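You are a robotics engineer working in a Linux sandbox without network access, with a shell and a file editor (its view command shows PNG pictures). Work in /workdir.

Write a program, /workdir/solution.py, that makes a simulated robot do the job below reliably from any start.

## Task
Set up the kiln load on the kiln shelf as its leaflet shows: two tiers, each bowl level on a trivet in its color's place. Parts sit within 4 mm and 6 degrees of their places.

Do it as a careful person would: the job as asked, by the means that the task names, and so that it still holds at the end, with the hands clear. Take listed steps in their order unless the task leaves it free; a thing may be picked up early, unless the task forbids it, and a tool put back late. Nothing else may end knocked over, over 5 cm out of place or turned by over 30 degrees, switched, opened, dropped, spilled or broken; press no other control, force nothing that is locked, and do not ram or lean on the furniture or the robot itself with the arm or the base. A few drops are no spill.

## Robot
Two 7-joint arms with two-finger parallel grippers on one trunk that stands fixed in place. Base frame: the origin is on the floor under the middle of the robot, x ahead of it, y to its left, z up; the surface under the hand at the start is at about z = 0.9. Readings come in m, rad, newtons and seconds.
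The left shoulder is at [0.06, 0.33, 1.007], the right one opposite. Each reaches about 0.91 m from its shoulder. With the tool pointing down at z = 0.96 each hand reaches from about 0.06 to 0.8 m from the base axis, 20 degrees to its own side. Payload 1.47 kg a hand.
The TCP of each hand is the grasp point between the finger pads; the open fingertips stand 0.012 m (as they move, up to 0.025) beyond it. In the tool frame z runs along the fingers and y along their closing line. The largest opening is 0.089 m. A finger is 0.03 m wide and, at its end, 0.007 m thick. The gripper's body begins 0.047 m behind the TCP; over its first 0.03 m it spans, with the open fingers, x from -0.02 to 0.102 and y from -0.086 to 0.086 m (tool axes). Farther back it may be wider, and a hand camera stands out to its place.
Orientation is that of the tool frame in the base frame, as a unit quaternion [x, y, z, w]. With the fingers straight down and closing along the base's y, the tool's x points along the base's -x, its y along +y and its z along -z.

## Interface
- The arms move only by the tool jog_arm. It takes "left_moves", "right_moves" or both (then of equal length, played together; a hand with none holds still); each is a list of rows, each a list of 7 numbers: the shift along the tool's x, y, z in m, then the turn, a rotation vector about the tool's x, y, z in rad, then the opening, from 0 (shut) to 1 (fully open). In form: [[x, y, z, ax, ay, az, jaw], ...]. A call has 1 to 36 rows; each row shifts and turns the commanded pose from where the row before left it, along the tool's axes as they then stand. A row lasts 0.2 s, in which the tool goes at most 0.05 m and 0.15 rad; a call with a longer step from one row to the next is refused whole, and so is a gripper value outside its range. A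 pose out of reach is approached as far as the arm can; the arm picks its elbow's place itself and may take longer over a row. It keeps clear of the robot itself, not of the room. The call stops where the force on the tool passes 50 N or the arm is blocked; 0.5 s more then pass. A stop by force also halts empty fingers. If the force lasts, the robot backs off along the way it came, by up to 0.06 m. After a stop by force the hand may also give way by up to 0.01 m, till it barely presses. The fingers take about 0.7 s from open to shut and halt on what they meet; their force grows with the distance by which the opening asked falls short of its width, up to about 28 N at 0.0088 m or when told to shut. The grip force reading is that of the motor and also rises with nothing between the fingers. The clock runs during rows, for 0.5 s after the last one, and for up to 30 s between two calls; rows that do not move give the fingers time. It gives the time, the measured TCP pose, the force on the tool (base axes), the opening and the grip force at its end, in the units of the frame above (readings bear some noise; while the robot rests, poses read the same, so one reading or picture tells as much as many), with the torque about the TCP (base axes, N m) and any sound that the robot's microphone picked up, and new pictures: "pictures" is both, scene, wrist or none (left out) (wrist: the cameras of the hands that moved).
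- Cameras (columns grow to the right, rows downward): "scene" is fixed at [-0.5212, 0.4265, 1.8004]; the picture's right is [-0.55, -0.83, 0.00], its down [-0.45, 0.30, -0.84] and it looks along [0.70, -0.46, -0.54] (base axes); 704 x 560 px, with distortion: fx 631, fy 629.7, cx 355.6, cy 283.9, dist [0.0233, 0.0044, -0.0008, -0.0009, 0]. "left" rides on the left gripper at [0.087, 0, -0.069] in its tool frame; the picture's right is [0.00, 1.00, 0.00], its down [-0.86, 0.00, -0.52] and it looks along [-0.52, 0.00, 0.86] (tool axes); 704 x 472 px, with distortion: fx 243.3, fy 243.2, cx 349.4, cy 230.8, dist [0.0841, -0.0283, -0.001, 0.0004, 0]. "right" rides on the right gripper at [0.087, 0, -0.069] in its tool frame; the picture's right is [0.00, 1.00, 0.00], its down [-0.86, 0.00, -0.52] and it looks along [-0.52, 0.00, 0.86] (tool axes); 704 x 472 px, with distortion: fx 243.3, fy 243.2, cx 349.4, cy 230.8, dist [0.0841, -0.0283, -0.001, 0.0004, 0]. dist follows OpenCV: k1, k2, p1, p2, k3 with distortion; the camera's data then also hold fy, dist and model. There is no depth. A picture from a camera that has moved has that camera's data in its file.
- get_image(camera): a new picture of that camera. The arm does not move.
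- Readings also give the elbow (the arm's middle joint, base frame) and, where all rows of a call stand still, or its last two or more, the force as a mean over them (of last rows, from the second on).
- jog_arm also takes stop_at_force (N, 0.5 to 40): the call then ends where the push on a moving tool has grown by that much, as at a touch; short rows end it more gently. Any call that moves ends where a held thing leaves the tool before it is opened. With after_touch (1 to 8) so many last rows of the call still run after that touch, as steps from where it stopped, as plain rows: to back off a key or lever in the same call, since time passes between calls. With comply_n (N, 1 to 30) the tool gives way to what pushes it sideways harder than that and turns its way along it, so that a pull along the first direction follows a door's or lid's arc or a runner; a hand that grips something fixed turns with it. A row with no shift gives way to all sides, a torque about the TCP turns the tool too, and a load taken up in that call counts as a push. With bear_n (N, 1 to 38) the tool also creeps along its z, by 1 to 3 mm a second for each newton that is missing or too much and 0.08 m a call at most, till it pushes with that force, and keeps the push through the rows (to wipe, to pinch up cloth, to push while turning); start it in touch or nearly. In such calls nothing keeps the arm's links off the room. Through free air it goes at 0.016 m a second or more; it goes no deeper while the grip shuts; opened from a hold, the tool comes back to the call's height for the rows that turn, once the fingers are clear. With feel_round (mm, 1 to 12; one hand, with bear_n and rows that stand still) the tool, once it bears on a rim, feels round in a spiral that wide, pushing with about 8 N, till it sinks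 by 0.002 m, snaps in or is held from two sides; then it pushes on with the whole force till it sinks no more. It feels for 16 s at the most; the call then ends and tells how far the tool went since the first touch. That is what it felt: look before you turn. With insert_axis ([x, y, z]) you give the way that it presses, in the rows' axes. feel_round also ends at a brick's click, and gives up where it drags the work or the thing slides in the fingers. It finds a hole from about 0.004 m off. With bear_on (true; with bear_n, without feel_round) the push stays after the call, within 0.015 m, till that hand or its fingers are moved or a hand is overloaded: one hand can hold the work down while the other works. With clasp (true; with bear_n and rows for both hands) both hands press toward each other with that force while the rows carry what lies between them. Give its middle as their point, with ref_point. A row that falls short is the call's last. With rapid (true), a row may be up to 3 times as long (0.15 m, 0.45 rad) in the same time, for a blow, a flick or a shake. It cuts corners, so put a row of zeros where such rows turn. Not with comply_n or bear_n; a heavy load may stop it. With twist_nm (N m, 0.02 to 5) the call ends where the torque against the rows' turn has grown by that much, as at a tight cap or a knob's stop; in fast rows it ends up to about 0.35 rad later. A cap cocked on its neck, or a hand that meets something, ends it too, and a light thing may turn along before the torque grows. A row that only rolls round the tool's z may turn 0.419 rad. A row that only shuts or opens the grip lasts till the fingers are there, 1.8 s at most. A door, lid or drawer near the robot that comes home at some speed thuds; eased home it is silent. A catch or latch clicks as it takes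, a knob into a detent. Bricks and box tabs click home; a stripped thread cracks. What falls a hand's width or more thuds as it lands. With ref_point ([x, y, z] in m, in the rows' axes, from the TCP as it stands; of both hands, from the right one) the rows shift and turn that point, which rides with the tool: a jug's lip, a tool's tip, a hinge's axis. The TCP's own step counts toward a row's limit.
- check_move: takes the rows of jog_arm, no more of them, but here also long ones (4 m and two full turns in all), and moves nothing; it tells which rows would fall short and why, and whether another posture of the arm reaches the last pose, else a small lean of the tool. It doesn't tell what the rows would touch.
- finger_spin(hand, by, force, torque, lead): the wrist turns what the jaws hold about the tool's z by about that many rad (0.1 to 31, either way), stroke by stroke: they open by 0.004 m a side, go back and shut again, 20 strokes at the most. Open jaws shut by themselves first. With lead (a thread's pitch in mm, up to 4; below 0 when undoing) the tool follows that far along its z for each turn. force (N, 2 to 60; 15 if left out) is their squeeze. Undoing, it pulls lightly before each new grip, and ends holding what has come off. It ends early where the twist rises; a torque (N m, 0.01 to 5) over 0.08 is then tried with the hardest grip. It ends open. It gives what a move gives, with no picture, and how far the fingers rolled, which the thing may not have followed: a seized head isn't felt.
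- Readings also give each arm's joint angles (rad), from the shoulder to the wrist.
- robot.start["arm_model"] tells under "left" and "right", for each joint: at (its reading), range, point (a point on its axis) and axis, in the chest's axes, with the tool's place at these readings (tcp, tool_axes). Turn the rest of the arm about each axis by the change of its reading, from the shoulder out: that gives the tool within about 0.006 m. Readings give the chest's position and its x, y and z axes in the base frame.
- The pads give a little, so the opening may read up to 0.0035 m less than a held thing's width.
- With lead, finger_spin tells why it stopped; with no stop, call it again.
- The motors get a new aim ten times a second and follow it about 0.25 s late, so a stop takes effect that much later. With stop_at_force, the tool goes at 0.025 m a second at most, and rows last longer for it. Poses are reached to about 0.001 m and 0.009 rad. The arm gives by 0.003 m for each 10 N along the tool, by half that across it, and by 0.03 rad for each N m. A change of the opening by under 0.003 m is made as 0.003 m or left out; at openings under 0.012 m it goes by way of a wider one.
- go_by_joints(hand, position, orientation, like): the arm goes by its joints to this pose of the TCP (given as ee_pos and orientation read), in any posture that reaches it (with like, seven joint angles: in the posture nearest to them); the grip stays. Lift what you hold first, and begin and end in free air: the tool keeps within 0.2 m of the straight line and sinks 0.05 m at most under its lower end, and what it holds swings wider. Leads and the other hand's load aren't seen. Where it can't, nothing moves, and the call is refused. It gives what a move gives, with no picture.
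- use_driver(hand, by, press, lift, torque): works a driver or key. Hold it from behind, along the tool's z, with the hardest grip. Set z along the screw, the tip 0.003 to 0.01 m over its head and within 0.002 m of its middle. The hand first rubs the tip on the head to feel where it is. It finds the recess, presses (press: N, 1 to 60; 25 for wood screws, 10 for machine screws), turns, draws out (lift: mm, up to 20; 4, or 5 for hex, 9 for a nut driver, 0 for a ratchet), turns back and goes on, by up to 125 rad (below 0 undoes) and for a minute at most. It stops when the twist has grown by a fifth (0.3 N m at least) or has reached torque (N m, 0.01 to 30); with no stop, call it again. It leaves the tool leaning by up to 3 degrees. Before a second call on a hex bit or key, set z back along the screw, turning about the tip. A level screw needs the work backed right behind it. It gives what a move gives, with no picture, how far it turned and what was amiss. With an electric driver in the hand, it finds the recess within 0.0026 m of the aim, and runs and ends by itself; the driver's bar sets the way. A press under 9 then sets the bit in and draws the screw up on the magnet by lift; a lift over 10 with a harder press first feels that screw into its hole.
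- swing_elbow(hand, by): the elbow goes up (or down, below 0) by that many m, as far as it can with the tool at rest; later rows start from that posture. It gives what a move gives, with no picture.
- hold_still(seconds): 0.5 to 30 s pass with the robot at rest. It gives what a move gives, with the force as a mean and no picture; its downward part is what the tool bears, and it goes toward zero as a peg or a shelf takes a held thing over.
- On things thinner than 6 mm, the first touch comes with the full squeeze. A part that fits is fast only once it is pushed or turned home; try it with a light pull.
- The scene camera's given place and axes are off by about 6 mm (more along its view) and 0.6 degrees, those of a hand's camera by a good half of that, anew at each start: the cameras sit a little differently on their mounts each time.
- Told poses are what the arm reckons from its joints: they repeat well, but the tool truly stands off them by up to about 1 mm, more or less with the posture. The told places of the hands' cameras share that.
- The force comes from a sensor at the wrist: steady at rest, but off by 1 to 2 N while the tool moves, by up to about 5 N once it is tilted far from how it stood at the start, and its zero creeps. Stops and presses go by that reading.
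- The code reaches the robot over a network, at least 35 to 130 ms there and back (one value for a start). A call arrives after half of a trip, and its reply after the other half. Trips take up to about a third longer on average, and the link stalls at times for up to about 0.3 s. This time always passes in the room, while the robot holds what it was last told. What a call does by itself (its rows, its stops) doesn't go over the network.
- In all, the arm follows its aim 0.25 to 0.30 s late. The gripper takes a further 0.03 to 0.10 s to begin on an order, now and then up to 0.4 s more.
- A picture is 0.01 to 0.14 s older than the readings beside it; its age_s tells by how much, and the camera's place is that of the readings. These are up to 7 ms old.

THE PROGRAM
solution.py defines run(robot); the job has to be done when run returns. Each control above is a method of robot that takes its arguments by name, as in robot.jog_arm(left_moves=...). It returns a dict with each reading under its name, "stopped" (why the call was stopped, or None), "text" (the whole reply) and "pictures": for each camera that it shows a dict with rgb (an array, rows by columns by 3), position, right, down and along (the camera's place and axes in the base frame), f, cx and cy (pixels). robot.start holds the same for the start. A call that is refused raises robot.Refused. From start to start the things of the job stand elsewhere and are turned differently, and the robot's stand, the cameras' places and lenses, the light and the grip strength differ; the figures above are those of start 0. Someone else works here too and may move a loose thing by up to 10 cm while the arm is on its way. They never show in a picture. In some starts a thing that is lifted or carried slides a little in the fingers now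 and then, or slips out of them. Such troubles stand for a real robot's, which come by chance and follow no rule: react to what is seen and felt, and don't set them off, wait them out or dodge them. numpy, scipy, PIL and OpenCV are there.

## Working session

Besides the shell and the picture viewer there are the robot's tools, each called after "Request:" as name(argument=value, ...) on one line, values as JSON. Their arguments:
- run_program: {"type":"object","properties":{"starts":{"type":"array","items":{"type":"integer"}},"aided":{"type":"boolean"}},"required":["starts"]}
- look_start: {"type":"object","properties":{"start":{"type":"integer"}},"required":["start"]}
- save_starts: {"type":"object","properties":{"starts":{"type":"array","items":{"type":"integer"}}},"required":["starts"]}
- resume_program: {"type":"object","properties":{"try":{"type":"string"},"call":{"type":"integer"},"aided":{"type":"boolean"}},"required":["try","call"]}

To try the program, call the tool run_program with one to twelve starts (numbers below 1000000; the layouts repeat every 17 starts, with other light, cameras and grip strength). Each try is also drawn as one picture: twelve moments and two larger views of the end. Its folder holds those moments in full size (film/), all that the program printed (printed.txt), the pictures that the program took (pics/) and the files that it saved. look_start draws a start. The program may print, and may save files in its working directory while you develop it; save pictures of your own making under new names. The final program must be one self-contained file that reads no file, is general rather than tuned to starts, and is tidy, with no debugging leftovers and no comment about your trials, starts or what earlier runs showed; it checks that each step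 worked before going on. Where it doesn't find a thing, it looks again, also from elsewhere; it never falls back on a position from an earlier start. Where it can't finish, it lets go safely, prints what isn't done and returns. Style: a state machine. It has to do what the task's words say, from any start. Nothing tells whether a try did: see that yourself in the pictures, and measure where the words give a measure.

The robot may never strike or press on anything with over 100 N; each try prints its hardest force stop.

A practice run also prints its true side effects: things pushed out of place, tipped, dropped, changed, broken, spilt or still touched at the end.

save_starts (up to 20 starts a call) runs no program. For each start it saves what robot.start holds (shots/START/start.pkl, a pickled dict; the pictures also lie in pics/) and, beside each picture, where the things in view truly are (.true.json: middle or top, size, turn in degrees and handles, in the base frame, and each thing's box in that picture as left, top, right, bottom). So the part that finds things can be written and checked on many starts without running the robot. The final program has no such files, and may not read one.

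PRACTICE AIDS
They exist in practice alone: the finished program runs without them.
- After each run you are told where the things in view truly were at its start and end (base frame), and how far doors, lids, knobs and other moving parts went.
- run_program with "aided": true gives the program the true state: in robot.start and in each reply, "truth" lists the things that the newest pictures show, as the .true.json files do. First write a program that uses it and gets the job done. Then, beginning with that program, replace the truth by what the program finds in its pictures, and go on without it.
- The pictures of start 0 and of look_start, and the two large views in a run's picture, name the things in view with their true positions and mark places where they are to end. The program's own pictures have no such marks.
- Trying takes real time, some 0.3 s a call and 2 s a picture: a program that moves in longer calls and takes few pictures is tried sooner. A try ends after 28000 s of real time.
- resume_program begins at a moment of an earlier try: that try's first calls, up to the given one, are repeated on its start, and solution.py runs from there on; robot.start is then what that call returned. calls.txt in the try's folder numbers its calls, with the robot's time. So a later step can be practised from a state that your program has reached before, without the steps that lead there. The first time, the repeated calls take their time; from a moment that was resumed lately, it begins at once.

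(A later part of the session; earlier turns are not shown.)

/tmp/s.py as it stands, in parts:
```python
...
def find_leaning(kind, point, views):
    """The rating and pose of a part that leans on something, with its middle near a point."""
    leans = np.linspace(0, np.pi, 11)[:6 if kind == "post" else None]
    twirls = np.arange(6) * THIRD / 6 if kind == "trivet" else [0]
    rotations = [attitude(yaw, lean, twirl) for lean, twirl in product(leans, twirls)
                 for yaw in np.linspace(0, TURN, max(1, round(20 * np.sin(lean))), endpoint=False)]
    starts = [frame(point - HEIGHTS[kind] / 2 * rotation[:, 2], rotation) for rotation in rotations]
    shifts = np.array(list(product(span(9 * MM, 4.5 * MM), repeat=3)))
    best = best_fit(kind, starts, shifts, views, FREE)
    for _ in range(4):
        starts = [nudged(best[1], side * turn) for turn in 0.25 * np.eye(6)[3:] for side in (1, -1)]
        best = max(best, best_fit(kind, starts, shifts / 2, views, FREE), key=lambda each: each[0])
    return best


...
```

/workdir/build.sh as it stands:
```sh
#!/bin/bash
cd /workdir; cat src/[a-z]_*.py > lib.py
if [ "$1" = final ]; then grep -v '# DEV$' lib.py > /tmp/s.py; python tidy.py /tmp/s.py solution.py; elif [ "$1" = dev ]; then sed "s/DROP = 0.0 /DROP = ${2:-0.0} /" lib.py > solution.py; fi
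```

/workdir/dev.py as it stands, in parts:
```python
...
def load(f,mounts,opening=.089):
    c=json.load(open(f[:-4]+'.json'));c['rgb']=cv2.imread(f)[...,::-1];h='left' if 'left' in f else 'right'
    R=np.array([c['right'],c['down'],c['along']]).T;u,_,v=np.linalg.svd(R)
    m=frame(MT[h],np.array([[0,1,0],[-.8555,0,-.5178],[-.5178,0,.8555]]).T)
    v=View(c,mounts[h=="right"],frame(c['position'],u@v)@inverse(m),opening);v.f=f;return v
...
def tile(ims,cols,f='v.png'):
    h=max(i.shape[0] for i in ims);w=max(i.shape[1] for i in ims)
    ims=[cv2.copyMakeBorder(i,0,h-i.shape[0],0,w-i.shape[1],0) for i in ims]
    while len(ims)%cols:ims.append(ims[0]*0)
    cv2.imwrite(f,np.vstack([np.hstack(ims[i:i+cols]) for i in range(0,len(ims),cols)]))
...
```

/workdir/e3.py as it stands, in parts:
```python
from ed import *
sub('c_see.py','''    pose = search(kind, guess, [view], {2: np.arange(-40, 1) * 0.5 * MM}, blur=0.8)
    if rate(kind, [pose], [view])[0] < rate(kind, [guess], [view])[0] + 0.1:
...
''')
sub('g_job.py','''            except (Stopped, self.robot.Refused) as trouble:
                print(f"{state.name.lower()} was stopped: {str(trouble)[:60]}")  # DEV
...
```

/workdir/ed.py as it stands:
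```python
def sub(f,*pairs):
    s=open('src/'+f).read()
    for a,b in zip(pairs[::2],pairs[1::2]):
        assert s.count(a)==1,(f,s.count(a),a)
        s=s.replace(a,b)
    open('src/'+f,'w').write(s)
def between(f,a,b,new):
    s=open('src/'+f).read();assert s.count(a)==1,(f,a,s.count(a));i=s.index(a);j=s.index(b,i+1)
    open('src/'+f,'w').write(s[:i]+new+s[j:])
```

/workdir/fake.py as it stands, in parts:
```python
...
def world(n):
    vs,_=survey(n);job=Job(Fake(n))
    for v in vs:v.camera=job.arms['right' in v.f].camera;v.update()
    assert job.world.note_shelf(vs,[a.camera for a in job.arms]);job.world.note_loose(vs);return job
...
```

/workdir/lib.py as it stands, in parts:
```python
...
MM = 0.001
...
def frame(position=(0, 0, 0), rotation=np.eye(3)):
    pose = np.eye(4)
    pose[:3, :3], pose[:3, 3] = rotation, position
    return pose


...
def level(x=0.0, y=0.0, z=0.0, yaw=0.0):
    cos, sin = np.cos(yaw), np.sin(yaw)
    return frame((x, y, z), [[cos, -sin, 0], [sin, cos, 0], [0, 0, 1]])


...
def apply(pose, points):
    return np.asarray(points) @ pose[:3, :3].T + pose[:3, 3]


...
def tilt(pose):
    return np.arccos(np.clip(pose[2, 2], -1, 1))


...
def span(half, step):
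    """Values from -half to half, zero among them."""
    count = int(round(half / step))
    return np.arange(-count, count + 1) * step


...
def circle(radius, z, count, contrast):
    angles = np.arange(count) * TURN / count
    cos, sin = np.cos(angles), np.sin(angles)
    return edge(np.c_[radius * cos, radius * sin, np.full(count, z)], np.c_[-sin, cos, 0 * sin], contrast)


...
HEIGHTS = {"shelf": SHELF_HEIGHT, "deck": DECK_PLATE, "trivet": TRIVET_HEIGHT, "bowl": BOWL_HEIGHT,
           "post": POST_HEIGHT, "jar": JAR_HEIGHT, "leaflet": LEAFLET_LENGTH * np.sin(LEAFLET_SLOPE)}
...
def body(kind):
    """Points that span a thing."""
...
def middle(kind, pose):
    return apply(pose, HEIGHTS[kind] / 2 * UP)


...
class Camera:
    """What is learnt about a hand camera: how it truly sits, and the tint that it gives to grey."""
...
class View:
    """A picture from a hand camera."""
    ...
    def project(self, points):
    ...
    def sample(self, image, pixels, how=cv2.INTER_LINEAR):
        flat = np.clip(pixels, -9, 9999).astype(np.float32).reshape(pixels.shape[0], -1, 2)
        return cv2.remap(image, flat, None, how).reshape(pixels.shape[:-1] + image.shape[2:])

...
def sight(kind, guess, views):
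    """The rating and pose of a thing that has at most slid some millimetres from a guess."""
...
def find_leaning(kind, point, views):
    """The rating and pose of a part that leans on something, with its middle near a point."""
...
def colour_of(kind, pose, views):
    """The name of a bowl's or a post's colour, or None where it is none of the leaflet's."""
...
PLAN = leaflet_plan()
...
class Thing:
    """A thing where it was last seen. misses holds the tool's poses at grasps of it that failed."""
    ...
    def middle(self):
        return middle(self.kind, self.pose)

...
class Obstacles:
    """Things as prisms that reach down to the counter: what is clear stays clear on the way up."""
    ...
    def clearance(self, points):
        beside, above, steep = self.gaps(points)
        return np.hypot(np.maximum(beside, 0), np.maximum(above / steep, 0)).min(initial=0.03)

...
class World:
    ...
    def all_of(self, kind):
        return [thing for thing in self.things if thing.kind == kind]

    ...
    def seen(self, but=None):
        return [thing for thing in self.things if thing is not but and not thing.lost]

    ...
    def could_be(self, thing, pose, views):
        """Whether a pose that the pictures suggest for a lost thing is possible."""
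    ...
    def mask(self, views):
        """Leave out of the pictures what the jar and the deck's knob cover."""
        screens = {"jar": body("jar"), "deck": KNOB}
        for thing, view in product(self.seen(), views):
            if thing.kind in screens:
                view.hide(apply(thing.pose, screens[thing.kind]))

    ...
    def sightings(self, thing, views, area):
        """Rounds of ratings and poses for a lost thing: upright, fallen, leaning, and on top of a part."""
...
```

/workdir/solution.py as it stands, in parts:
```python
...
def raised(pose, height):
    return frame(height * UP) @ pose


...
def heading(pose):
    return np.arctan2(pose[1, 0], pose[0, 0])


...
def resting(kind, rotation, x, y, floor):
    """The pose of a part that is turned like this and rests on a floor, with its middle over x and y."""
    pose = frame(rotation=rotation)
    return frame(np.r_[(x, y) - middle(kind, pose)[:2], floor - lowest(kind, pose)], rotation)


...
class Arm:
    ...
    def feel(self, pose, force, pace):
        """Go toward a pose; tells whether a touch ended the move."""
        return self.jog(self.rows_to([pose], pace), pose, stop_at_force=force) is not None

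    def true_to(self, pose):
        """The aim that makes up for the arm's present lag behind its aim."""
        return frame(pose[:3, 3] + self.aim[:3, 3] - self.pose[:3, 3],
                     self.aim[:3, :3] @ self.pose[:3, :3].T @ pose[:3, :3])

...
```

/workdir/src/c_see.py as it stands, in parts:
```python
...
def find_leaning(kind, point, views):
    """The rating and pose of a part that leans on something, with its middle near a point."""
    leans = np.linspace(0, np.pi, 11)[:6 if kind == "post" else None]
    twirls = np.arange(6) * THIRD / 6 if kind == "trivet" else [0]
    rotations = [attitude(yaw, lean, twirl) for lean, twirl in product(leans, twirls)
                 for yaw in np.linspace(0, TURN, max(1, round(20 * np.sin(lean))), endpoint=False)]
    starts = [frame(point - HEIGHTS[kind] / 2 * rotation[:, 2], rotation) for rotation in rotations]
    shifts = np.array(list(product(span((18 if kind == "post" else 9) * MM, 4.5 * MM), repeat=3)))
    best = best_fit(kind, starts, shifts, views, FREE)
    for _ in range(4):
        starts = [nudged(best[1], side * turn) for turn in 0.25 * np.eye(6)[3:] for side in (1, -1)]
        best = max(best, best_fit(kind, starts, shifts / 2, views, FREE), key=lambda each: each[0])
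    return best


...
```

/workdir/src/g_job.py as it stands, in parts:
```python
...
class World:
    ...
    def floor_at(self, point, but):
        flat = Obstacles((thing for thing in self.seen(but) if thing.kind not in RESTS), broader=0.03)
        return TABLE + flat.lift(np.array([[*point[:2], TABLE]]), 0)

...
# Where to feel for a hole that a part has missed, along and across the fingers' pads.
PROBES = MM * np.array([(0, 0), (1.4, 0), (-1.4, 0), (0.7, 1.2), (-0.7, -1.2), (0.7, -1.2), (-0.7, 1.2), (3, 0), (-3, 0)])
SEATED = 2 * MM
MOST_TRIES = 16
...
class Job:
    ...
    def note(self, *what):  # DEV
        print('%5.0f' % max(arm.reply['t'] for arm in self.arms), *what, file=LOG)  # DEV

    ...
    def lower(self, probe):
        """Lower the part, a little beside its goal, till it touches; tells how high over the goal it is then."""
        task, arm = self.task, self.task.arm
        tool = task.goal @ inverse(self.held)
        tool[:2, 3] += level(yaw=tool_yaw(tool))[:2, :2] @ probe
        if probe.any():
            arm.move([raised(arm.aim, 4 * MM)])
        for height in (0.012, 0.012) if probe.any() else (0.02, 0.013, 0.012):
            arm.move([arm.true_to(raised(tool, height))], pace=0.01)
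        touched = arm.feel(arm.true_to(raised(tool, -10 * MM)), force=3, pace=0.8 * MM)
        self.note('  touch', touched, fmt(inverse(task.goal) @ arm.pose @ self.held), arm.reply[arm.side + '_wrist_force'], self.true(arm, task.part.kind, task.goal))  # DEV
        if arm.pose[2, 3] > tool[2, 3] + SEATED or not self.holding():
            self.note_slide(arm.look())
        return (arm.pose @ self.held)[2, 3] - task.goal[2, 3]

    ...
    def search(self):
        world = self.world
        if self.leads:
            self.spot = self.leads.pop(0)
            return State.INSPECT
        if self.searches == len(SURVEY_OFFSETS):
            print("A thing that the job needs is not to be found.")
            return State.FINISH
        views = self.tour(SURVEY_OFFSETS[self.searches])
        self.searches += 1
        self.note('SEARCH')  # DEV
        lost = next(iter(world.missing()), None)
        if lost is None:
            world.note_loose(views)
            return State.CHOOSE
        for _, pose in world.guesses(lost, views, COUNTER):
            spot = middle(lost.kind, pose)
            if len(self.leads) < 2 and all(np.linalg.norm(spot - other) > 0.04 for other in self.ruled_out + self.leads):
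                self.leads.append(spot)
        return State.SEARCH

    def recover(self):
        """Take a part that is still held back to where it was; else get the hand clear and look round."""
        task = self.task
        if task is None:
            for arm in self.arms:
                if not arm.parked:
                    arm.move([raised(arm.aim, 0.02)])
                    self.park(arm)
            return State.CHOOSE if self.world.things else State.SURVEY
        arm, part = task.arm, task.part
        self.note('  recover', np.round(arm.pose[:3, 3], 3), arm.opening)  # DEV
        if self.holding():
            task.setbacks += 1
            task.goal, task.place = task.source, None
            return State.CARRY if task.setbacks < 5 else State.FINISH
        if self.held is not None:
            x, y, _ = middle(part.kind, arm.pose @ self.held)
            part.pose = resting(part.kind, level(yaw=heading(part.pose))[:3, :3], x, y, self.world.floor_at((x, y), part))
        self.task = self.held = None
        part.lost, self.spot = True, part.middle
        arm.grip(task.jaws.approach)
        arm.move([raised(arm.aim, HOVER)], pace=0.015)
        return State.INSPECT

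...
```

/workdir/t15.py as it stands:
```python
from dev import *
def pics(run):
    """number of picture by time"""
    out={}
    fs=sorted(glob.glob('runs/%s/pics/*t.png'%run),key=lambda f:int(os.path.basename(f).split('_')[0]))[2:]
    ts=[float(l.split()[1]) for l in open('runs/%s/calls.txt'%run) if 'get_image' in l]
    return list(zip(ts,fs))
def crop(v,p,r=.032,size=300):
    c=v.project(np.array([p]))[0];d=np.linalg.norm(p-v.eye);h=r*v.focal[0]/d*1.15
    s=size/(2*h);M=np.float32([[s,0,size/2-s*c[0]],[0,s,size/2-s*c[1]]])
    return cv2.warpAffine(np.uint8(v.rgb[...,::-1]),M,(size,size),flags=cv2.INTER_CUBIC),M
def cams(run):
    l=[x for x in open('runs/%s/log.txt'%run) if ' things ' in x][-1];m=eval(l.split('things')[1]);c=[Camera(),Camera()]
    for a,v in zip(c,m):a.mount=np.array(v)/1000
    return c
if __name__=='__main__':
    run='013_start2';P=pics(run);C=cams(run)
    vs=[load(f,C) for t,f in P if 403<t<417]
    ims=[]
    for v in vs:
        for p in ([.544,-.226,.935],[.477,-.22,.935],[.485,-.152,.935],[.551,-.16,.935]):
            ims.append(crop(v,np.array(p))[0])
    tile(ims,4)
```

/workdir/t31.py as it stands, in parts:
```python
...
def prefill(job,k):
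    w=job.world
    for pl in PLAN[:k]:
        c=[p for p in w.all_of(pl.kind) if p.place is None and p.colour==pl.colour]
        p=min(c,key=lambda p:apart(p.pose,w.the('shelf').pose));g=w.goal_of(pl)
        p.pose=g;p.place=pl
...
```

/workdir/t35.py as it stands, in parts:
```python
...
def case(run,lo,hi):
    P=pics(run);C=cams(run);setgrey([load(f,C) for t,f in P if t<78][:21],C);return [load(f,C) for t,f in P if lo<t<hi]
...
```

```bash
cd /workdir && cat > t41.py <<'E'
from t35 import *
import lib
vs=case('019_start11',620,637)
job=mk(11);w=job.world;prefill(job,11)
th=Thing('post',level(.39,-.255,.9),None,lost=True);w.things.append(th);w.mask(vs)
for rnd in w.sightings(th,vs,(.19,.59,-.455,-.055)):
    print([(round(float(r),2),np.round(middle('post',p),3).tolist(),round(np.degrees(tilt(p))),round(np.degrees(np.arctan2(p[1,2],p[0,2]))),w.could_be(th,p,vs)) for r,p in rnd if r>.45])
r,p=find_leaning('post',np.array([.407,-.233,.943]),vs);print(r,middle('post',p),np.degrees(np.arctan2(p[1,2],p[0,2])),w.could_be(th,p,vs))
print(colour_of('post',p,vs), Obstacles(w.seen(but=th)).clearance(apply(p,body('post'))), [ (np.round(t.middle,3)) for t in w.all_of('post')])
E
python t41.py
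```

```text
[(0.81, [0.381, -0.123, 0.936], 0, -84, False), (0.83, [0.527, -0.265, 0.936], 0, -70, False), (0.77, [0.526, -0.266, 0.938], 0, -166, False), (0.74, [0.38, -0.123, 0.938], 0, -128, False), (0.62, [0.523, -0.123, 0.938], 0, -89, False), (0.49, [0.39, -0.273, 0.911], 90, 180, True)]
[(0.59, [0.527, -0.36, 0.912], 77, -76, np.False_)]
[]
[(0.6, [0.425, -0.225, 0.941], 63, -2, True), (0.53, [0.406, -0.184, 0.926], 71, -81, True), (0.48, [0.487, -0.225, 0.919], 58, 114, np.False_), (0.6, [0.492, -0.157, 0.914], 52, 54, np.False_)]
0.6059168590238453 [ 0.4166 -0.2286  0.9206] 99.53008466295474 True
white 0.0 [array([ 0.38 , -0.123,  0.937]), array([ 0.524, -0.122,  0.937]), array([ 0.526, -0.265,  0.937]), array([ 0.493, -0.563,  0.927]), array([ 0.39 , -0.255,  0.928])]
```

```bash
cd /workdir && python - <<'E'
from ed import *
sub('c_see.py','''product(span((18 if kind == "post" else 9) * MM, 4.5 * MM), repeat=3)''','''product(span(9 * MM, 4.5 * MM), repeat=3)''',
'''    starts = [frame(point - HEIGHTS[kind] / 2 * rotation[:, 2], rotation) for rotation in rotations]
''','''    starts = [frame(point - share * HEIGHTS[kind] * rotation[:, 2], rotation) for rotation in rotations
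              for share in ((0.5, 0.25) if kind == "post" else (0.5,))]
''')
E
./build.sh; python t41.py
```

```text
[(0.81, [0.381, -0.123, 0.936], 0, -84, False), (0.83, [0.527, -0.265, 0.936], 0, -70, False), (0.77, [0.526, -0.266, 0.938], 0, -166, False), (0.74, [0.38, -0.123, 0.938], 0, -128, False), (0.62, [0.523, -0.123, 0.938], 0, -89, False), (0.49, [0.39, -0.273, 0.911], 90, 180, True)]
[(0.57, [0.518, -0.364, 0.907], 99, 89, np.False_)]
[]
[(0.81, [0.407, -0.232, 0.943], 65, -143, True), (0.49, [0.414, -0.178, 0.935], 100, -83, False), (0.53, [0.476, -0.169, 0.943], 75, -161, False)]
0.808314010587917 [ 0.4072 -0.2323  0.9435] -143.09644795335467 True
white 0.0 [array([ 0.38 , -0.123,  0.937]), array([ 0.524, -0.122,  0.937]), array([ 0.526, -0.265,  0.937]), array([ 0.493, -0.563,  0.927]), array([ 0.39 , -0.255,  0.928])]
```

```bash
cd /workdir && python - <<'E'
from ed import *
sub('g_job.py',
'''PROBES = MM * np.array([(0, 0), (1.4, 0), (-1.4, 0), (0.7, 1.2), (-0.7, -1.2), (0.7, -1.2), (-0.7, 1.2), (3, 0), (-3, 0)])''',
'''PROBES = MM * np.array([(0, 0), (1.4, 0), (-1.4, 0), (0.7, 1.2), (-0.7, -1.2), (0.7, -1.2), (-0.7, 1.2),
                        (3, 0), (-3, 0)])''',
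'''            if len(self.leads) < 2 and all(np.linalg.norm(spot - other) > 0.04 for other in self.ruled_out + self.leads):
                self.leads.append(spot)
''','''            new = all(np.linalg.norm(spot - other) > 0.04 for other in self.ruled_out + self.leads)
            if new and len(self.leads) < 2:
                self.leads.append(spot)
''',
'''            part.pose = resting(part.kind, level(yaw=heading(part.pose))[:3, :3], x, y, self.world.floor_at((x, y), part))
''','''            part.pose = level(x, y, self.world.floor_at((x, y), but=part), heading(part.pose))
''',
'''        touched = arm.feel(arm.true_to(raised(tool, -10 * MM)), force=3, pace=0.8 * MM)
        self.note('  touch', touched, fmt''','''        arm.feel(arm.true_to(raised(tool, -10 * MM)), force=3, pace=0.8 * MM)
        self.note('  touch', fmt''')
E
./build.sh final; sed -n 1,30p solution.py; tail -20 solution.py
```

```text
used once: ['carry', 'check', 'choose', 'finish', 'recover', 'set_down', 'survey']
1946 lines
"""Set up a two-tier kiln load on the kiln shelf, as its leaflet shows.

Every thing is found by fitting its outline to the pictures of the hand cameras. A state machine
then fills the leaflet's places in order: it plans a grasp, looks, picks, looks at the part in the
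hand, sets it down by touch and checks the result. Lengths are in metres, angles in radians.
"""
from dataclasses import dataclass, field, replace
from enum import Enum, auto
from functools import cached_property, lru_cache
from itertools import islice, product

import cv2
import numpy as np
from numpy.lib.stride_tricks import sliding_window_view
from scipy.ndimage import maximum_filter
from scipy.spatial.transform import Rotation
from scipy.special import ndtr

MM = 0.001
TURN = 2 * np.pi
THIRD = TURN / 3
ALL_ROUND = np.arange(24) * TURN / 24
THREE_WAYS = np.arange(3) * THIRD
UP = np.array([0.0, 0.0, 1.0])


# ------------------------------------------------------------------------------------------------
# Frames
# ------------------------------------------------------------------------------------------------

        arm.move([raised(arm.aim, HOVER)], pace=0.015)
        return State.INSPECT

    def finish(self):
        """Set down what is held, get the hands clear and tell what is left."""
        left = [place.name for place in self.world.open_places()]
        print("Not done: " + ", ".join(left) if left else "The kiln load is set up.")
        if self.holding():
            arm = self.task.arm
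            drop = lowest(self.task.part.kind, arm.pose @ self.held) - TABLE + 5 * MM
            arm.feel(raised(arm.aim, -drop), force=3, pace=2 * MM)
            self.let_go()
        for arm in self.arms:
            if not arm.parked:
                self.park(arm)
        return State.END


def run(robot):
    Job(robot).run()
```

Request:
run_program(starts=[3400,5101,6802,8503,10204,11905])

```text
start 3400: the program ran to its end; ended at 685 s after 438 calls; force stops 0; side effects: none; picture: runs/020_start3400/film.png
truly, at the start (base frame, m): kiln shelf middle [0.437, -0.004, 0.907], turned -82.0 degrees; kiln post middle [0.489, 0.204, 0.927], turned -161.0 degrees; kiln post middle [0.588, 0.08, 0.927], turned 141.0 degrees; kiln post middle [0.414, 0.172, 0.927], turned -120.0 degrees; kiln post middle [0.621, -0.261, 0.927], turned -113.0 degrees; steel deck middle [0.485, -0.217, 0.92], turned -92.0 degrees; wing trivet middle [0.258, 0.157, 0.91], turned 169.0 degrees; red enamel bowl middle [0.581, -0.422, 0.91], turned -158.0 degrees; wing trivet middle [0.269, 0.037, 0.91], turned 125.0 degrees; yellow enamel bowl middle [0.64, -0.202, 0.91], turned -71.0 degrees; wing trivet middle [0.569, 0.17, 0.91], turned -127.0 degrees; green enamel bowl middle [0.276, -0.057, 0.91], turned 48.0 degrees; wing trivet middle [0.569, 0.338, 0.91], turned -45.0 degrees; blue enamel bowl middle [0.647, -0.333, 0.91], turned -98.0 degrees; wing trivet middle [0.439, 0.437, 0.91], turned 26.0 degrees; orange enamel bowl middle [0.46, -0.409, 0.91], turned 145.0 degrees
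truly, at the end (base frame, m): kiln shelf middle [0.437, -0.004, 0.907], turned -82.0 degrees; kiln post middle [0.376, -0.087, 0.936], turned 161.0 degrees; kiln post middle [0.356, 0.057, 0.936], turned 133.0 degrees; kiln post middle [0.518, -0.065, 0.936], turned -172.0 degrees; steel deck middle [0.437, -0.004, 0.975], turned -82.0 degrees; yellow enamel bowl middle [0.474, -0.032, 0.929], turned 13.0 degrees; wing trivet middle [0.406, 0.028, 0.975], turned 158.0 degrees; wing trivet middle [0.415, -0.041, 0.921], turned -82.0 degrees; blue enamel bowl middle [0.409, -0.042, 0.929], turned -60.0 degrees; wing trivet middle [0.425, -0.047, 0.975], turned -81.0 degrees; orange enamel bowl middle [0.486, 0.004, 0.983], turned -147.0 degrees; wing trivet middle [0.471, -0.028, 0.921], turned 39.0 degrees; purple enamel bowl middle [0.407, 0.034, 0.983], turned -84.0 degrees; wing trivet middle [0.484, -0.002, 0.975], turned 158.0 degrees; white enamel bowl middle [0.42, -0.049, 0.983], turned -44.0 degrees; settling jar middle [0.422, 0.295, 0.962], turned -83.0 degrees
The kiln load is set up.

start 5101: the program ran to its end; ended at 637 s after 419 calls; force stops 0; side effects: none; picture: runs/020_start5101/film.png
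truly, at the start (base frame, m): kiln shelf middle [0.543, -0.105, 0.907], turned -93.0 degrees; kiln post middle [0.679, -0.195, 0.927], turned -174.0 degrees; kiln post middle [0.406, -0.089, 0.927], turned 162.0 degrees; kiln post middle [0.423, 0.055, 0.927], turned -105.0 degrees; kiln post middle [0.569, 0.062, 0.927], turned -112.0 degrees; steel deck middle [0.638, -0.325, 0.92], turned -92.0 degrees; wing trivet middle [0.489, 0.033, 0.91], turned -122.0 degrees; red enamel bowl middle [0.656, -0.571, 0.91], turned 109.0 degrees; wing trivet middle [0.723, 0.185, 0.91], turned 32.0 degrees; yellow enamel bowl middle [0.713, -0.088, 0.91], turned 125.0 degrees; wing trivet middle [0.682, -0.003, 0.91], turned -110.0 degrees; green enamel bowl middle [0.645, -0.49, 0.91], turned 94.0 degrees; wing trivet middle [0.625, 0.085, 0.91], turned -164.0 degrees; blue enamel bowl middle [0.778, -0.329, 0.91], turned -58.0 degrees; wing trivet middle [0.421, 0.165, 0.91], turned 140.0 degrees; orange enamel bowl middle [0.799, -0.487, 0.91], turned -17.0 degrees
truly, at the end (base frame, m): kiln shelf middle [0.543, -0.105, 0.907], turned -93.0 degrees; kiln post middle [0.474, -0.031, 0.936], turned -147.0 degrees; kiln post middle [0.611, -0.181, 0.936], turned 145.0 degrees; kiln post middle [0.468, -0.173, 0.936], turned -175.0 degrees; steel deck middle [0.544, -0.106, 0.975], turned -93.0 degrees; wing trivet middle [0.571, -0.134, 0.921], turned 27.0 degrees; wing trivet middle [0.588, -0.104, 0.975], turned 27.0 degrees; yellow enamel bowl middle [0.574, -0.141, 0.929], turned 33.0 degrees; wing trivet middle [0.529, -0.064, 0.975], turned -92.0 degrees; wing trivet middle [0.515, -0.151, 0.975], turned 148.0 degrees; blue enamel bowl middle [0.509, -0.136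, 0.929], turned 93.0 degrees; orange enamel bowl middle [0.591, -0.108, 0.983], turned 25.0 degrees; purple enamel bowl middle [0.522, -0.063, 0.983], turned -125.0 degrees; wing trivet middle [0.514, -0.137, 0.921], turned -93.0 degrees; white enamel bowl middle [0.519, -0.146, 0.983], turned -141.0 degrees; firing fork middle [0.47, -0.485, 0.911], turned -86.0 degrees
Trouble in CARRY: stopped in row 12 (right hand): the held thing left the tool; the commanded pose
The kiln load is set up.

start 6802: the program ran to its end; ended at 634 s after 409 calls; force stops 0; side effects: none; picture: runs/020_start6802/film.png
truly, at the start (base frame, m): kiln shelf middle [0.514, -0.19, 0.907], turned -96.0 degrees; kiln post middle [0.432, 0.048, 0.927], turned 140.0 degrees; kiln post middle [0.391, -0.035, 0.927], turned 3.0 degrees; kiln post middle [0.66, -0.074, 0.927], turned -69.0 degrees; kiln post middle [0.379, -0.315, 0.927], turned 125.0 degrees; steel deck middle [0.58, -0.393, 0.92], turned -89.0 degrees; wing trivet middle [0.372, -0.184, 0.91], turned -19.0 degrees; red enamel bowl middle [0.575, -0.636, 0.91], turned -101.0 degrees; wing trivet middle [0.659, -0.143, 0.91], turned -69.0 degrees; yellow enamel bowl middle [0.745, -0.402, 0.91], turned -78.0 degrees; wing trivet middle [0.38, 0.225, 0.91], turned -77.0 degrees; green enamel bowl middle [0.521, -0.528, 0.91], turned 167.0 degrees; wing trivet middle [0.54, -0.029, 0.91], turned -58.0 degrees; blue enamel bowl middle [0.685, -0.621, 0.91], turned -64.0 degrees; wing trivet middle [0.452, -0.008, 0.91], turned 100.0 degrees; orange enamel bowl middle [0.714, -0.488, 0.91], turned -65.0 degrees
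truly, at the end (base frame, m): kiln shelf middle [0.514, -0.19, 0.907], turned -96.0 degrees; kiln post middle [0.435, -0.254, 0.936], turned 28.0 degrees; kiln post middle [0.451, -0.11, 0.936], turned -61.0 degrees; kiln post middle [0.579, -0.269, 0.936], turned 134.0 degrees; steel deck middle [0.515, -0.191, 0.975], turned -96.0 degrees; yellow enamel bowl middle [0.542, -0.225, 0.929], turned 80.0 degrees; wing trivet middle [0.548, -0.226, 0.921], turned -97.0 degrees; wing trivet middle [0.569, -0.197, 0.975], turned -95.0 degrees; blue enamel bowl middle [0.478, -0.219, 0.929], turned 35.0 degrees; wing trivet middle [0.475, -0.213, 0.921], turned 23.0 degrees; orange enamel bowl middle [0.562, -0.195, 0.983], turned -11.0 degrees; wing trivet middle [0.483, -0.233, 0.975], turned 144.0 degrees; purple enamel bowl middle [0.496, -0.147, 0.983], turned 62.0 degrees; wing trivet middle [0.494, -0.141, 0.975], turned 23.0 degrees; white enamel bowl middle [0.487, -0.228, 0.983], turned -107.0 degrees; firing fork middle [0.42, -0.585, 0.911], turned -86.0 degrees
The kiln load is set up.

start 8503: the program ran to its end; ended at 640 s after 418 calls; force stops 0; side effects: none; picture: runs/020_start8503/film.png
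truly, at the start (base frame, m): kiln shelf middle [0.415, -0.195, 0.907], turned -90.0 degrees; kiln post middle [0.438, -0.061, 0.927], turned 88.0 degrees; kiln post middle [0.338, 0.018, 0.927], turned 56.0 degrees; kiln post middle [0.565, -0.16, 0.927], turned -28.0 degrees; kiln post middle [0.556, -0.051, 0.927], turned 135.0 degrees; steel deck middle [0.511, -0.405, 0.92], turned -92.0 degrees; wing trivet middle [0.256, -0.141, 0.91], turned -176.0 degrees; red enamel bowl middle [0.645, -0.534, 0.91], turned -93.0 degrees; wing trivet middle [0.269, -0.046, 0.91], turned -103.0 degrees; yellow enamel bowl middle [0.566, -0.567, 0.91], turned 90.0 degrees; wing trivet middle [0.269, -0.26, 0.91], turned 117.0 degrees; green enamel bowl middle [0.434, -0.745, 0.91], turned -45.0 degrees; wing trivet middle [0.304, 0.127, 0.91], turned -20.0 degrees; blue enamel bowl middle [0.6, -0.689, 0.91], turned 137.0 degrees; wing trivet middle [0.275, 0.034, 0.91], turned -149.0 degrees; orange enamel bowl middle [0.416, -0.538, 0.91], turned 14.0 degrees
truly, at the end (base frame, m): kiln shelf middle [0.415, -0.195, 0.907], turned -90.0 degrees; kiln post middle [0.343, -0.267, 0.936], turned 11.0 degrees; kiln post middle [0.344, -0.123, 0.936], turned -14.0 degrees; kiln post middle [0.486, -0.266, 0.936], turned 120.0 degrees; steel deck middle [0.415, -0.196, 0.975], turned -90.0 degrees; wing trivet middle [0.445, -0.168, 0.921], turned 150.0 degrees; wing trivet middle [0.389, -0.162, 0.921], turned -90.0 degrees; yellow enamel bowl middle [0.447, -0.229, 0.929], turned 119.0 degrees; wing trivet middle [0.446, -0.234, 0.921], turned 150.0 degrees; wing trivet middle [0.398, -0.238, 0.975], turned -90.0 degrees; blue enamel bowl middle [0.382, -0.228, 0.929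], turned -178.0 degrees; wing trivet middle [0.461, -0.2, 0.975], turned 150.0 degrees; orange enamel bowl middle [0.462, -0.195, 0.983], turned 90.0 degrees; wing trivet middle [0.388, -0.159, 0.975], turned 151.0 degrees; purple enamel bowl middle [0.39, -0.154, 0.983], turned 70.0 degrees; wing trivet middle [0.38, -0.223, 0.921], turned 30.0 degrees
The kiln load is set up.

start 10204: the program ran to its end; ended at 595 s after 393 calls; force stops 0; side effects: none; picture: runs/020_start10204/film.png
truly, at the start (base frame, m): kiln shelf middle [0.415, -0.095, 0.907], turned -90.0 degrees; kiln post middle [0.536, -0.076, 0.927], turned -100.0 degrees; kiln post middle [0.643, -0.395, 0.927], turned 35.0 degrees; kiln post middle [0.448, 0.036, 0.927], turned 140.0 degrees; kiln post middle [0.358, -0.215, 0.927], turned 107.0 degrees; steel deck middle [0.5, -0.298, 0.92], turned -85.0 degrees; wing trivet middle [0.267, -0.026, 0.91], turned -93.0 degrees; red enamel bowl middle [0.513, -0.562, 0.91], turned 5.0 degrees; wing trivet middle [0.305, 0.053, 0.91], turned 120.0 degrees; yellow enamel bowl middle [0.555, -0.137, 0.91], turned -47.0 degrees; wing trivet middle [0.427, 0.099, 0.91], turned -78.0 degrees; green enamel bowl middle [0.611, -0.515, 0.91], turned -108.0 degrees; wing trivet middle [0.546, 0.05, 0.91], turned -53.0 degrees; blue enamel bowl middle [0.442, -0.64, 0.91], turned -156.0 degrees; wing trivet middle [0.323, 0.162, 0.91], turned -12.0 degrees; orange enamel bowl middle [0.616, -0.617, 0.91], turned 129.0 degrees
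truly, at the end (base frame, m): kiln shelf middle [0.415, -0.095, 0.907], turned -90.0 degrees; kiln post middle [0.343, -0.168, 0.936], turned -100.0 degrees; kiln post middle [0.487, -0.167, 0.936], turned 64.0 degrees; kiln post middle [0.343, -0.024, 0.936], turned 134.0 degrees; kiln post middle [0.487, -0.023, 0.936], turned 127.0 degrees; steel deck middle [0.415, -0.095, 0.975], turned -90.0 degrees; wing trivet middle [0.389, -0.062, 0.921], turned -90.0 degrees; wing trivet middle [0.46, -0.1, 0.975], turned 150.0 degrees; yellow enamel bowl middle [0.448, -0.128, 0.929], turned -16.0 degrees; wing trivet middle [0.387, -0.141, 0.975], turned 151.0 degrees; wing trivet middle [0.388, -0.129, 0.921], turned -90.0 degrees; blue enamel bowl middle [0.383, -0.128, 0.929], turned -96.0 degrees; wing trivet middle [0.396, -0.056, 0.976], turned -91.0 degrees; orange enamel bowl middle [0.463, -0.096, 0.983], turned -156.0 degrees; purple enamel bowl middle [0.392, -0.053, 0.984], turned -57.0 degrees; wing trivet middle [0.445, -0.122, 0.921], turned 30.0 degrees
The kiln load is set up.

start 11905: the program ran to its end; ended at 998 s after 656 calls; force stops 0; side effects: none; picture: runs/020_start11905/film.png
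truly, at the start (base frame, m): kiln shelf middle [0.51, -0.062, 0.907], turned -90.0 degrees; kiln post middle [0.467, 0.079, 0.927], turned -52.0 degrees; kiln post middle [0.56, 0.078, 0.927], turned 171.0 degrees; kiln post middle [0.386, -0.161, 0.927], turned 105.0 degrees; kiln post middle [0.514, -0.442, 0.927], turned 88.0 degrees; steel deck middle [0.6, -0.26, 0.92], turned -90.0 degrees; wing trivet middle [0.367, -0.092, 0.91], turned 131.0 degrees; red enamel bowl middle [0.734, -0.522, 0.91], turned 25.0 degrees; wing trivet middle [0.383, 0.121, 0.91], turned -52.0 degrees; yellow enamel bowl middle [0.739, -0.194, 0.91], turned 60.0 degrees; wing trivet middle [0.618, 0.072, 0.91], turned -5.0 degrees; green enamel bowl middle [0.584, -0.396, 0.91], turned -161.0 degrees; wing trivet middle [0.625, 0.173, 0.91], turned -148.0 degrees; blue enamel bowl middle [0.665, -0.432, 0.91], turned -177.0 degrees; wing trivet middle [0.629, 0.244, 0.91], turned -104.0 degrees; orange enamel bowl middle [0.748, -0.308, 0.91], turned -127.0 degrees
truly, at the end (base frame, m): kiln shelf middle [0.51, -0.062, 0.907], turned -90.0 degrees; kiln post middle [0.583, -0.133, 0.936], turned -81.0 degrees; kiln post middle [0.439, -0.134, 0.936], turned 155.0 degrees; steel deck middle [0.51, -0.062, 0.975], turned -90.0 degrees; wing trivet middle [0.556, -0.055, 0.975], turned 31.0 degrees; blue enamel bowl middle [0.478, -0.094, 0.929], turned -132.0 degrees; wing trivet middle [0.492, -0.103, 0.975], turned -90.0 degrees; orange enamel bowl middle [0.56, -0.061, 0.983], turned 91.0 degrees; wing trivet middle [0.493, -0.02, 0.975], turned -90.0 degrees; purple enamel bowl middle [0.486, -0.022, 0.983], turned 127.0 degrees; white enamel bowl middle [0.487, -0.103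, 0.983], turned 30.0 degrees; firing fork middle [0.42, -0.435, 0.911], turned -86.0 degrees; settling jar middle [0.52, 0.25, 0.962], turned -90.0 degrees; firebrick scrap middle [0.62, -0.592, 0.902], turned -70.0 degrees; trivet middle [0.477, -0.84, 0.959], turned -90.0 degrees; firing rack middle [0.47, -0.84, 0.942], turned -90.0 degrees
Trouble in CARRY: stopped in row 11 (right hand): the held thing left the tool; the commanded pose
Trouble in CARRY: stopped in row 5 (right hand): the held thing left the tool; the commanded pose 
The kiln load is set up.
```

```bash
cd /workdir && ls runs/020_start3400 runs/020_start3400/film | head -50; ls runs/020_start3400/pics | tail -5; cat runs/020_start11905/printed.txt
```

```text
runs/020_start3400:
calls.txt
film
film.png
pics
printed.txt
solution.py

runs/020_start3400/film:
00_0s.png
01_26s.png
02_66s.png
03_95s.png
04_126s.png
05_158s.png
06_224s.png
07_279s.png
08_345s.png
09_435s.png
10_600s.png
11_685s.png
478_right.png
481_right.json
481_right.png
484_right.json
484_right.png
Trouble in CARRY: stopped in row 11 (right hand): the held thing left the tool; the commanded pose
Trouble in CARRY: stopped in row 5 (right hand): the held thing left the tool; the commanded pose 
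The kiln load is set up.
```

View /workdir/runs/020_start11905/film.png

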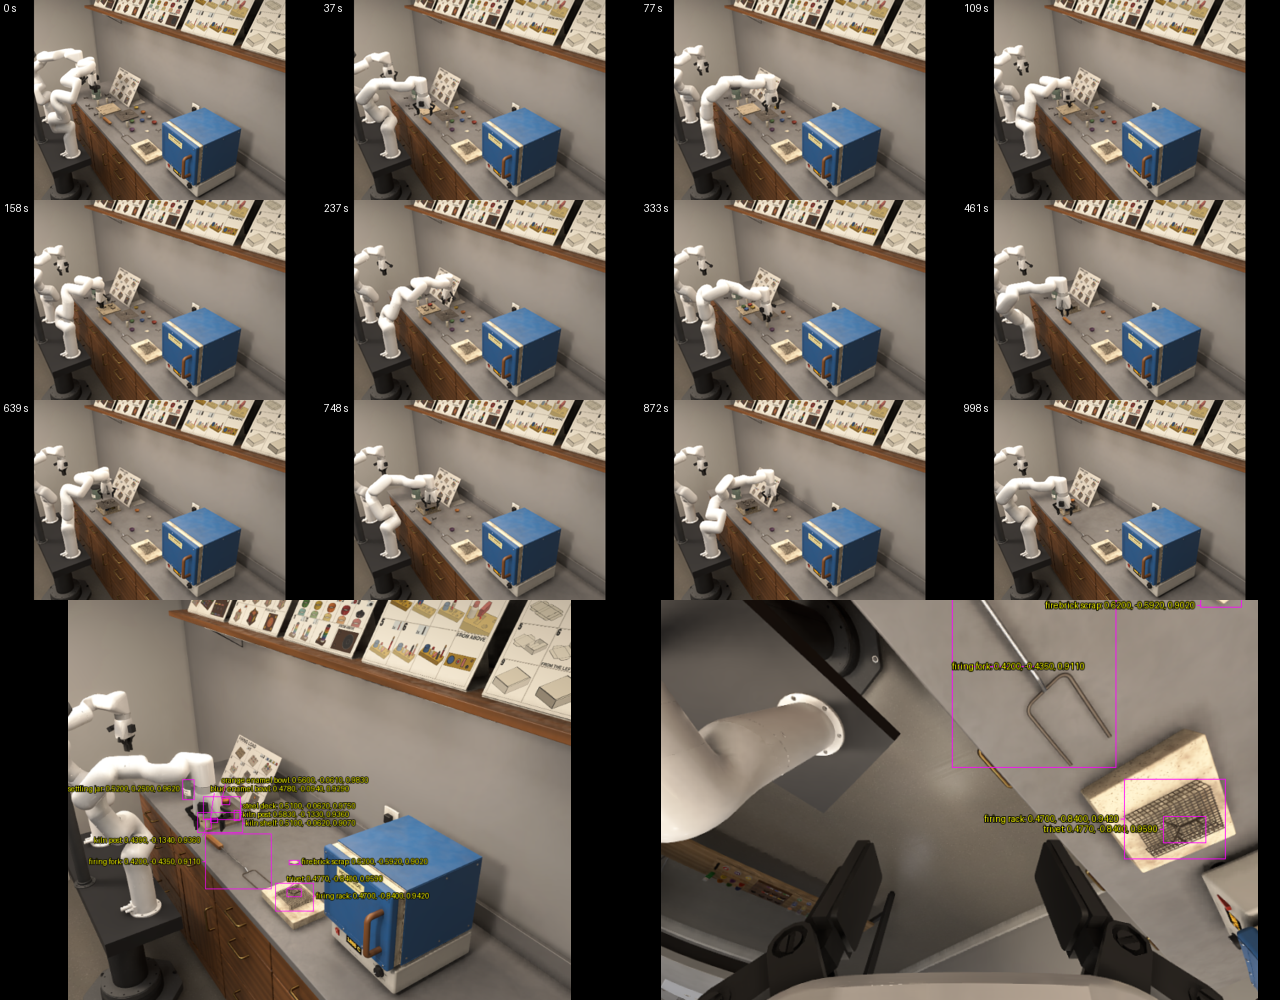

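```bash
cd /workdir && head -5 runs/020_start3400/calls.txt; tail -22 runs/020_start3400/calls.txt | cut -c1-150; cat runs/020_start3400/pics/484_right.json; grep -n "def pics" -A8 t25.py; grep -n "def load" -A12 t25.py; grep -n "def crop" -A10 dev.py t*.py | head -30; grep -n "def tile" -A8 dev.py t*.py | head -20;  grep -n "def cams" -A8 t25.py
```

```text
1 3.8 s go_by_joints
2 6.6 s go_by_joints
3 6.7 s check_move
4 10.3 s jog_arm
5 10.4 s get_image
417 648.8 s get_image
418 649.9 s jog_arm
419 650.9 s jog_arm
420 651.9 s jog_arm
421 656.5 s jog_arm
422 657.7 s jog_arm
423 659.1 s jog_arm
424 659.2 s get_image
425 659.4 s check_move
426 663.8 s jog_arm
427 663.9 s get_image
428 664.0 s check_move
429 667.6 s jog_arm
430 667.7 s get_image
431 667.8 s check_move
432 671.5 s jog_arm
433 671.5 s get_image
434 671.6 s check_move
435 675.3 s jog_arm
436 675.4 s get_image
437 680.3 s jog_arm
438 684.6 s go_by_joints
{"position": [0.4308, -0.1142, 1.1501], "right": [-0.9978, 0.0676, -0.0042], "down": [0.0558, 0.8563, 0.5134], "along": [0.0384, 0.512, -0.8581], "f": 243.3, "cx": 349.4, "cy": 230.8, "fy": 243.2, "dist": [0.0841, -0.0283, -0.001, 0.0004, 0], "model": "radial", "age_s": 0.077}t15.py:8:def crop(v,p,r=.032,size=300):
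t15.py-9-    c=v.project(np.array([p]))[0];d=np.linalg.norm(p-v.eye);h=r*v.focal[0]/d*1.15
t15.py-10-    s=size/(2*h);M=np.float32([[s,0,size/2-s*c[0]],[0,s,size/2-s*c[1]]])
t15.py-11-    return cv2.warpAffine(np.uint8(v.rgb[...,::-1]),M,(size,size),flags=cv2.INTER_CUBIC),M
t15.py-12-def cams(run):
t15.py-13-    l=[x for x in open('runs/%s/log.txt'%run) if ' things ' in x][-1];m=eval(l.split('things')[1]);c=[Camera(),Camera()]
t15.py-14-    for a,v in zip(c,m):a.mount=np.array(v)/1000
t15.py-15-    return c
t15.py-16-if __name__=='__main__':
t15.py-17-    run='013_start2';P=pics(run);C=cams(run)
t15.py-18-    vs=[load(f,C) for t,f in P if 403<t<417]
--
t8.py:3:def crop(v,k,T,sc=5,h=30,z=.01):
t8.py-4-    im=draw(v,[(k,T)],sc);c=np.int32(v.project(T[:3,3]+z*UP)*sc);h*=sc
t8.py-5-    return cv2.copyMakeBorder(im,h,h,h,h,0)[c[1]:c[1]+2*h,c[0]:c[0]+2*h]
t8.py-6-if __name__=='__main__':
t8.py-7-  ims=[]
t8.py-8-  for n,k,idx in [(10,'trivet',6),(10,'trivet',7),(11,'trivet',6),(5,'trivet',7),(0,'bowl',5),(0,'bowl',6)]:
t8.py-9-    vs,sh=calsurvey(n);s,T=find(k,vs,AREA,.9,18)[idx];v=views_of(k,T,vs)
t8.py-10-    print(n,k,T[:2,3],[rate(k,[T],[x])[0].round(2) for x in v])
t8.py-11-    c=[crop(x,k,T) for x in v];ims+=c+[c[0]*0]*(5-len(c))
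t8.py-12-  tile(ims,5)
dev.py:31:def tile(ims,cols,f='v.png'):
dev.py-32-    h=max(i.shape[0] for i in ims);w=max(i.shape[1] for i in ims)
dev.py-33-    ims=[cv2.copyMakeBorder(i,0,h-i.shape[0],0,w-i.shape[1],0) for i in ims]
dev.py-34-    while len(ims)%cols:ims.append(ims[0]*0)
dev.py-35-    cv2.imwrite(f,np.vstack([np.hstack(ims[i:i+cols]) for i in range(0,len(ims),cols)]))
dev.py-36-def calsurvey(n):
dev.py-37-    sh,m=pickle.load(open('cal.pkl','rb'))[n];vs,mounts=survey(n)
dev.py-38-    for a,b in zip(mounts,m):a.mount=b.copy()
dev.py-39-    for v in vs:v.update()
```

```bash
cd /workdir && sed -n 1,8p t15.py; cat > ver.py <<'E'
"""ver.py RUN...: rectified top views of the lower tier (last look round before the deck) and of the end."""
import sys,glob,json,os
from lib import *
from dev import tile
def pics(run):
    calls=[l.split() for l in open('runs/%s/calls.txt'%run)]
    g=[(int(c[0]),float(c[1])) for c in calls if c[-1]=='get_image']
    f=sorted((x for x in glob.glob('runs/%s/pics/*.png'%run) if not os.path.basename(x).startswith('000')),key=lambda x:int(os.path.basename(x).split('_')[0]))
    return calls,g,f
def view(f):
    d=json.load(open(f[:-4]+'.json'));d['rgb']=cv2.imread(f)[...,::-1]
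    return View(d,Camera(),level(z=9),.089)
def top(v,S,z,n=480):
    u=np.linspace(.105,-.105,n);P=np.stack(np.broadcast_arrays(u[:,None],u[None,:],z),-1)
    return np.ascontiguousarray(np.uint8(np.clip(v.sample(v.rgb,v.project(apply(S,P)),cv2.INTER_CUBIC),0,255))[...,::-1])
def groups(run):
    calls,g,f=pics(run);assert len(g)==len(f),(len(g),len(f))
    out=[];cur=[]
    for (k,t),x in zip(g,f):
        if calls[k-3][-1]=='check_move' and t>85: cur.append((t,x))
        else:
            if cur:out.append(cur)
            cur=[]
    return out+[cur]
if __name__=='__main__':
    ims=[]
    for a in sys.argv[1:]:
        run,x,y,yaw=a.split(',');S=level(float(x),float(y),.9,np.radians(float(yaw)+90))
        G=[g for g in groups(run) if len(g)>2]
        near=[g for g in G if np.linalg.norm(np.mean([view(f).eye[:2] for t,f in g],0)-S[:2,3])<.09]
        def deck(g):
            vs=[view(f) for t,f in g];return sight('deck',S@PLAN[12].pose,vs)[0]>.17
        low=[g for g in near if not deck(g)][-1];end=G[-1]
        for g,z in ((low,.039),(end,.093)):
            t,f=min(g,key=lambda e:np.linalg.norm(view(e[1]).eye[:2]-S[:2,3]));im=top(view(f),S,z,360)
            for p in PLAN:
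                if p.kind=='bowl' and (p.base=='shelf')==(z<.05):
                    cv2.circle(im,tuple(np.int32(180-p.pose[[1,0],3]/.21*360)),3,(255,0,255),-1)
            cv2.putText(im,'%s %.0fs'%(run,t),(3,15),0,.5,(0,0,255),1);ims.append(im)
    tile(ims,4)
E
python ver.py 020_start3400,.437,-.004,-82 020_start5101,.543,-.105,-93 020_start6802,.514,-.19,-96 020_start8503,.415,-.195,-90 020_start10204,.415,-.095,-90 020_start11905,.51,-.062,-90
```

```text
from dev import *
def pics(run):
    """number of picture by time"""
    out={}
    fs=sorted(glob.glob('runs/%s/pics/*t.png'%run),key=lambda f:int(os.path.basename(f).split('_')[0]))[2:]
    ts=[float(l.split()[1]) for l in open('runs/%s/calls.txt'%run) if 'get_image' in l]
    return list(zip(ts,fs))
def crop(v,p,r=.032,size=300):
```

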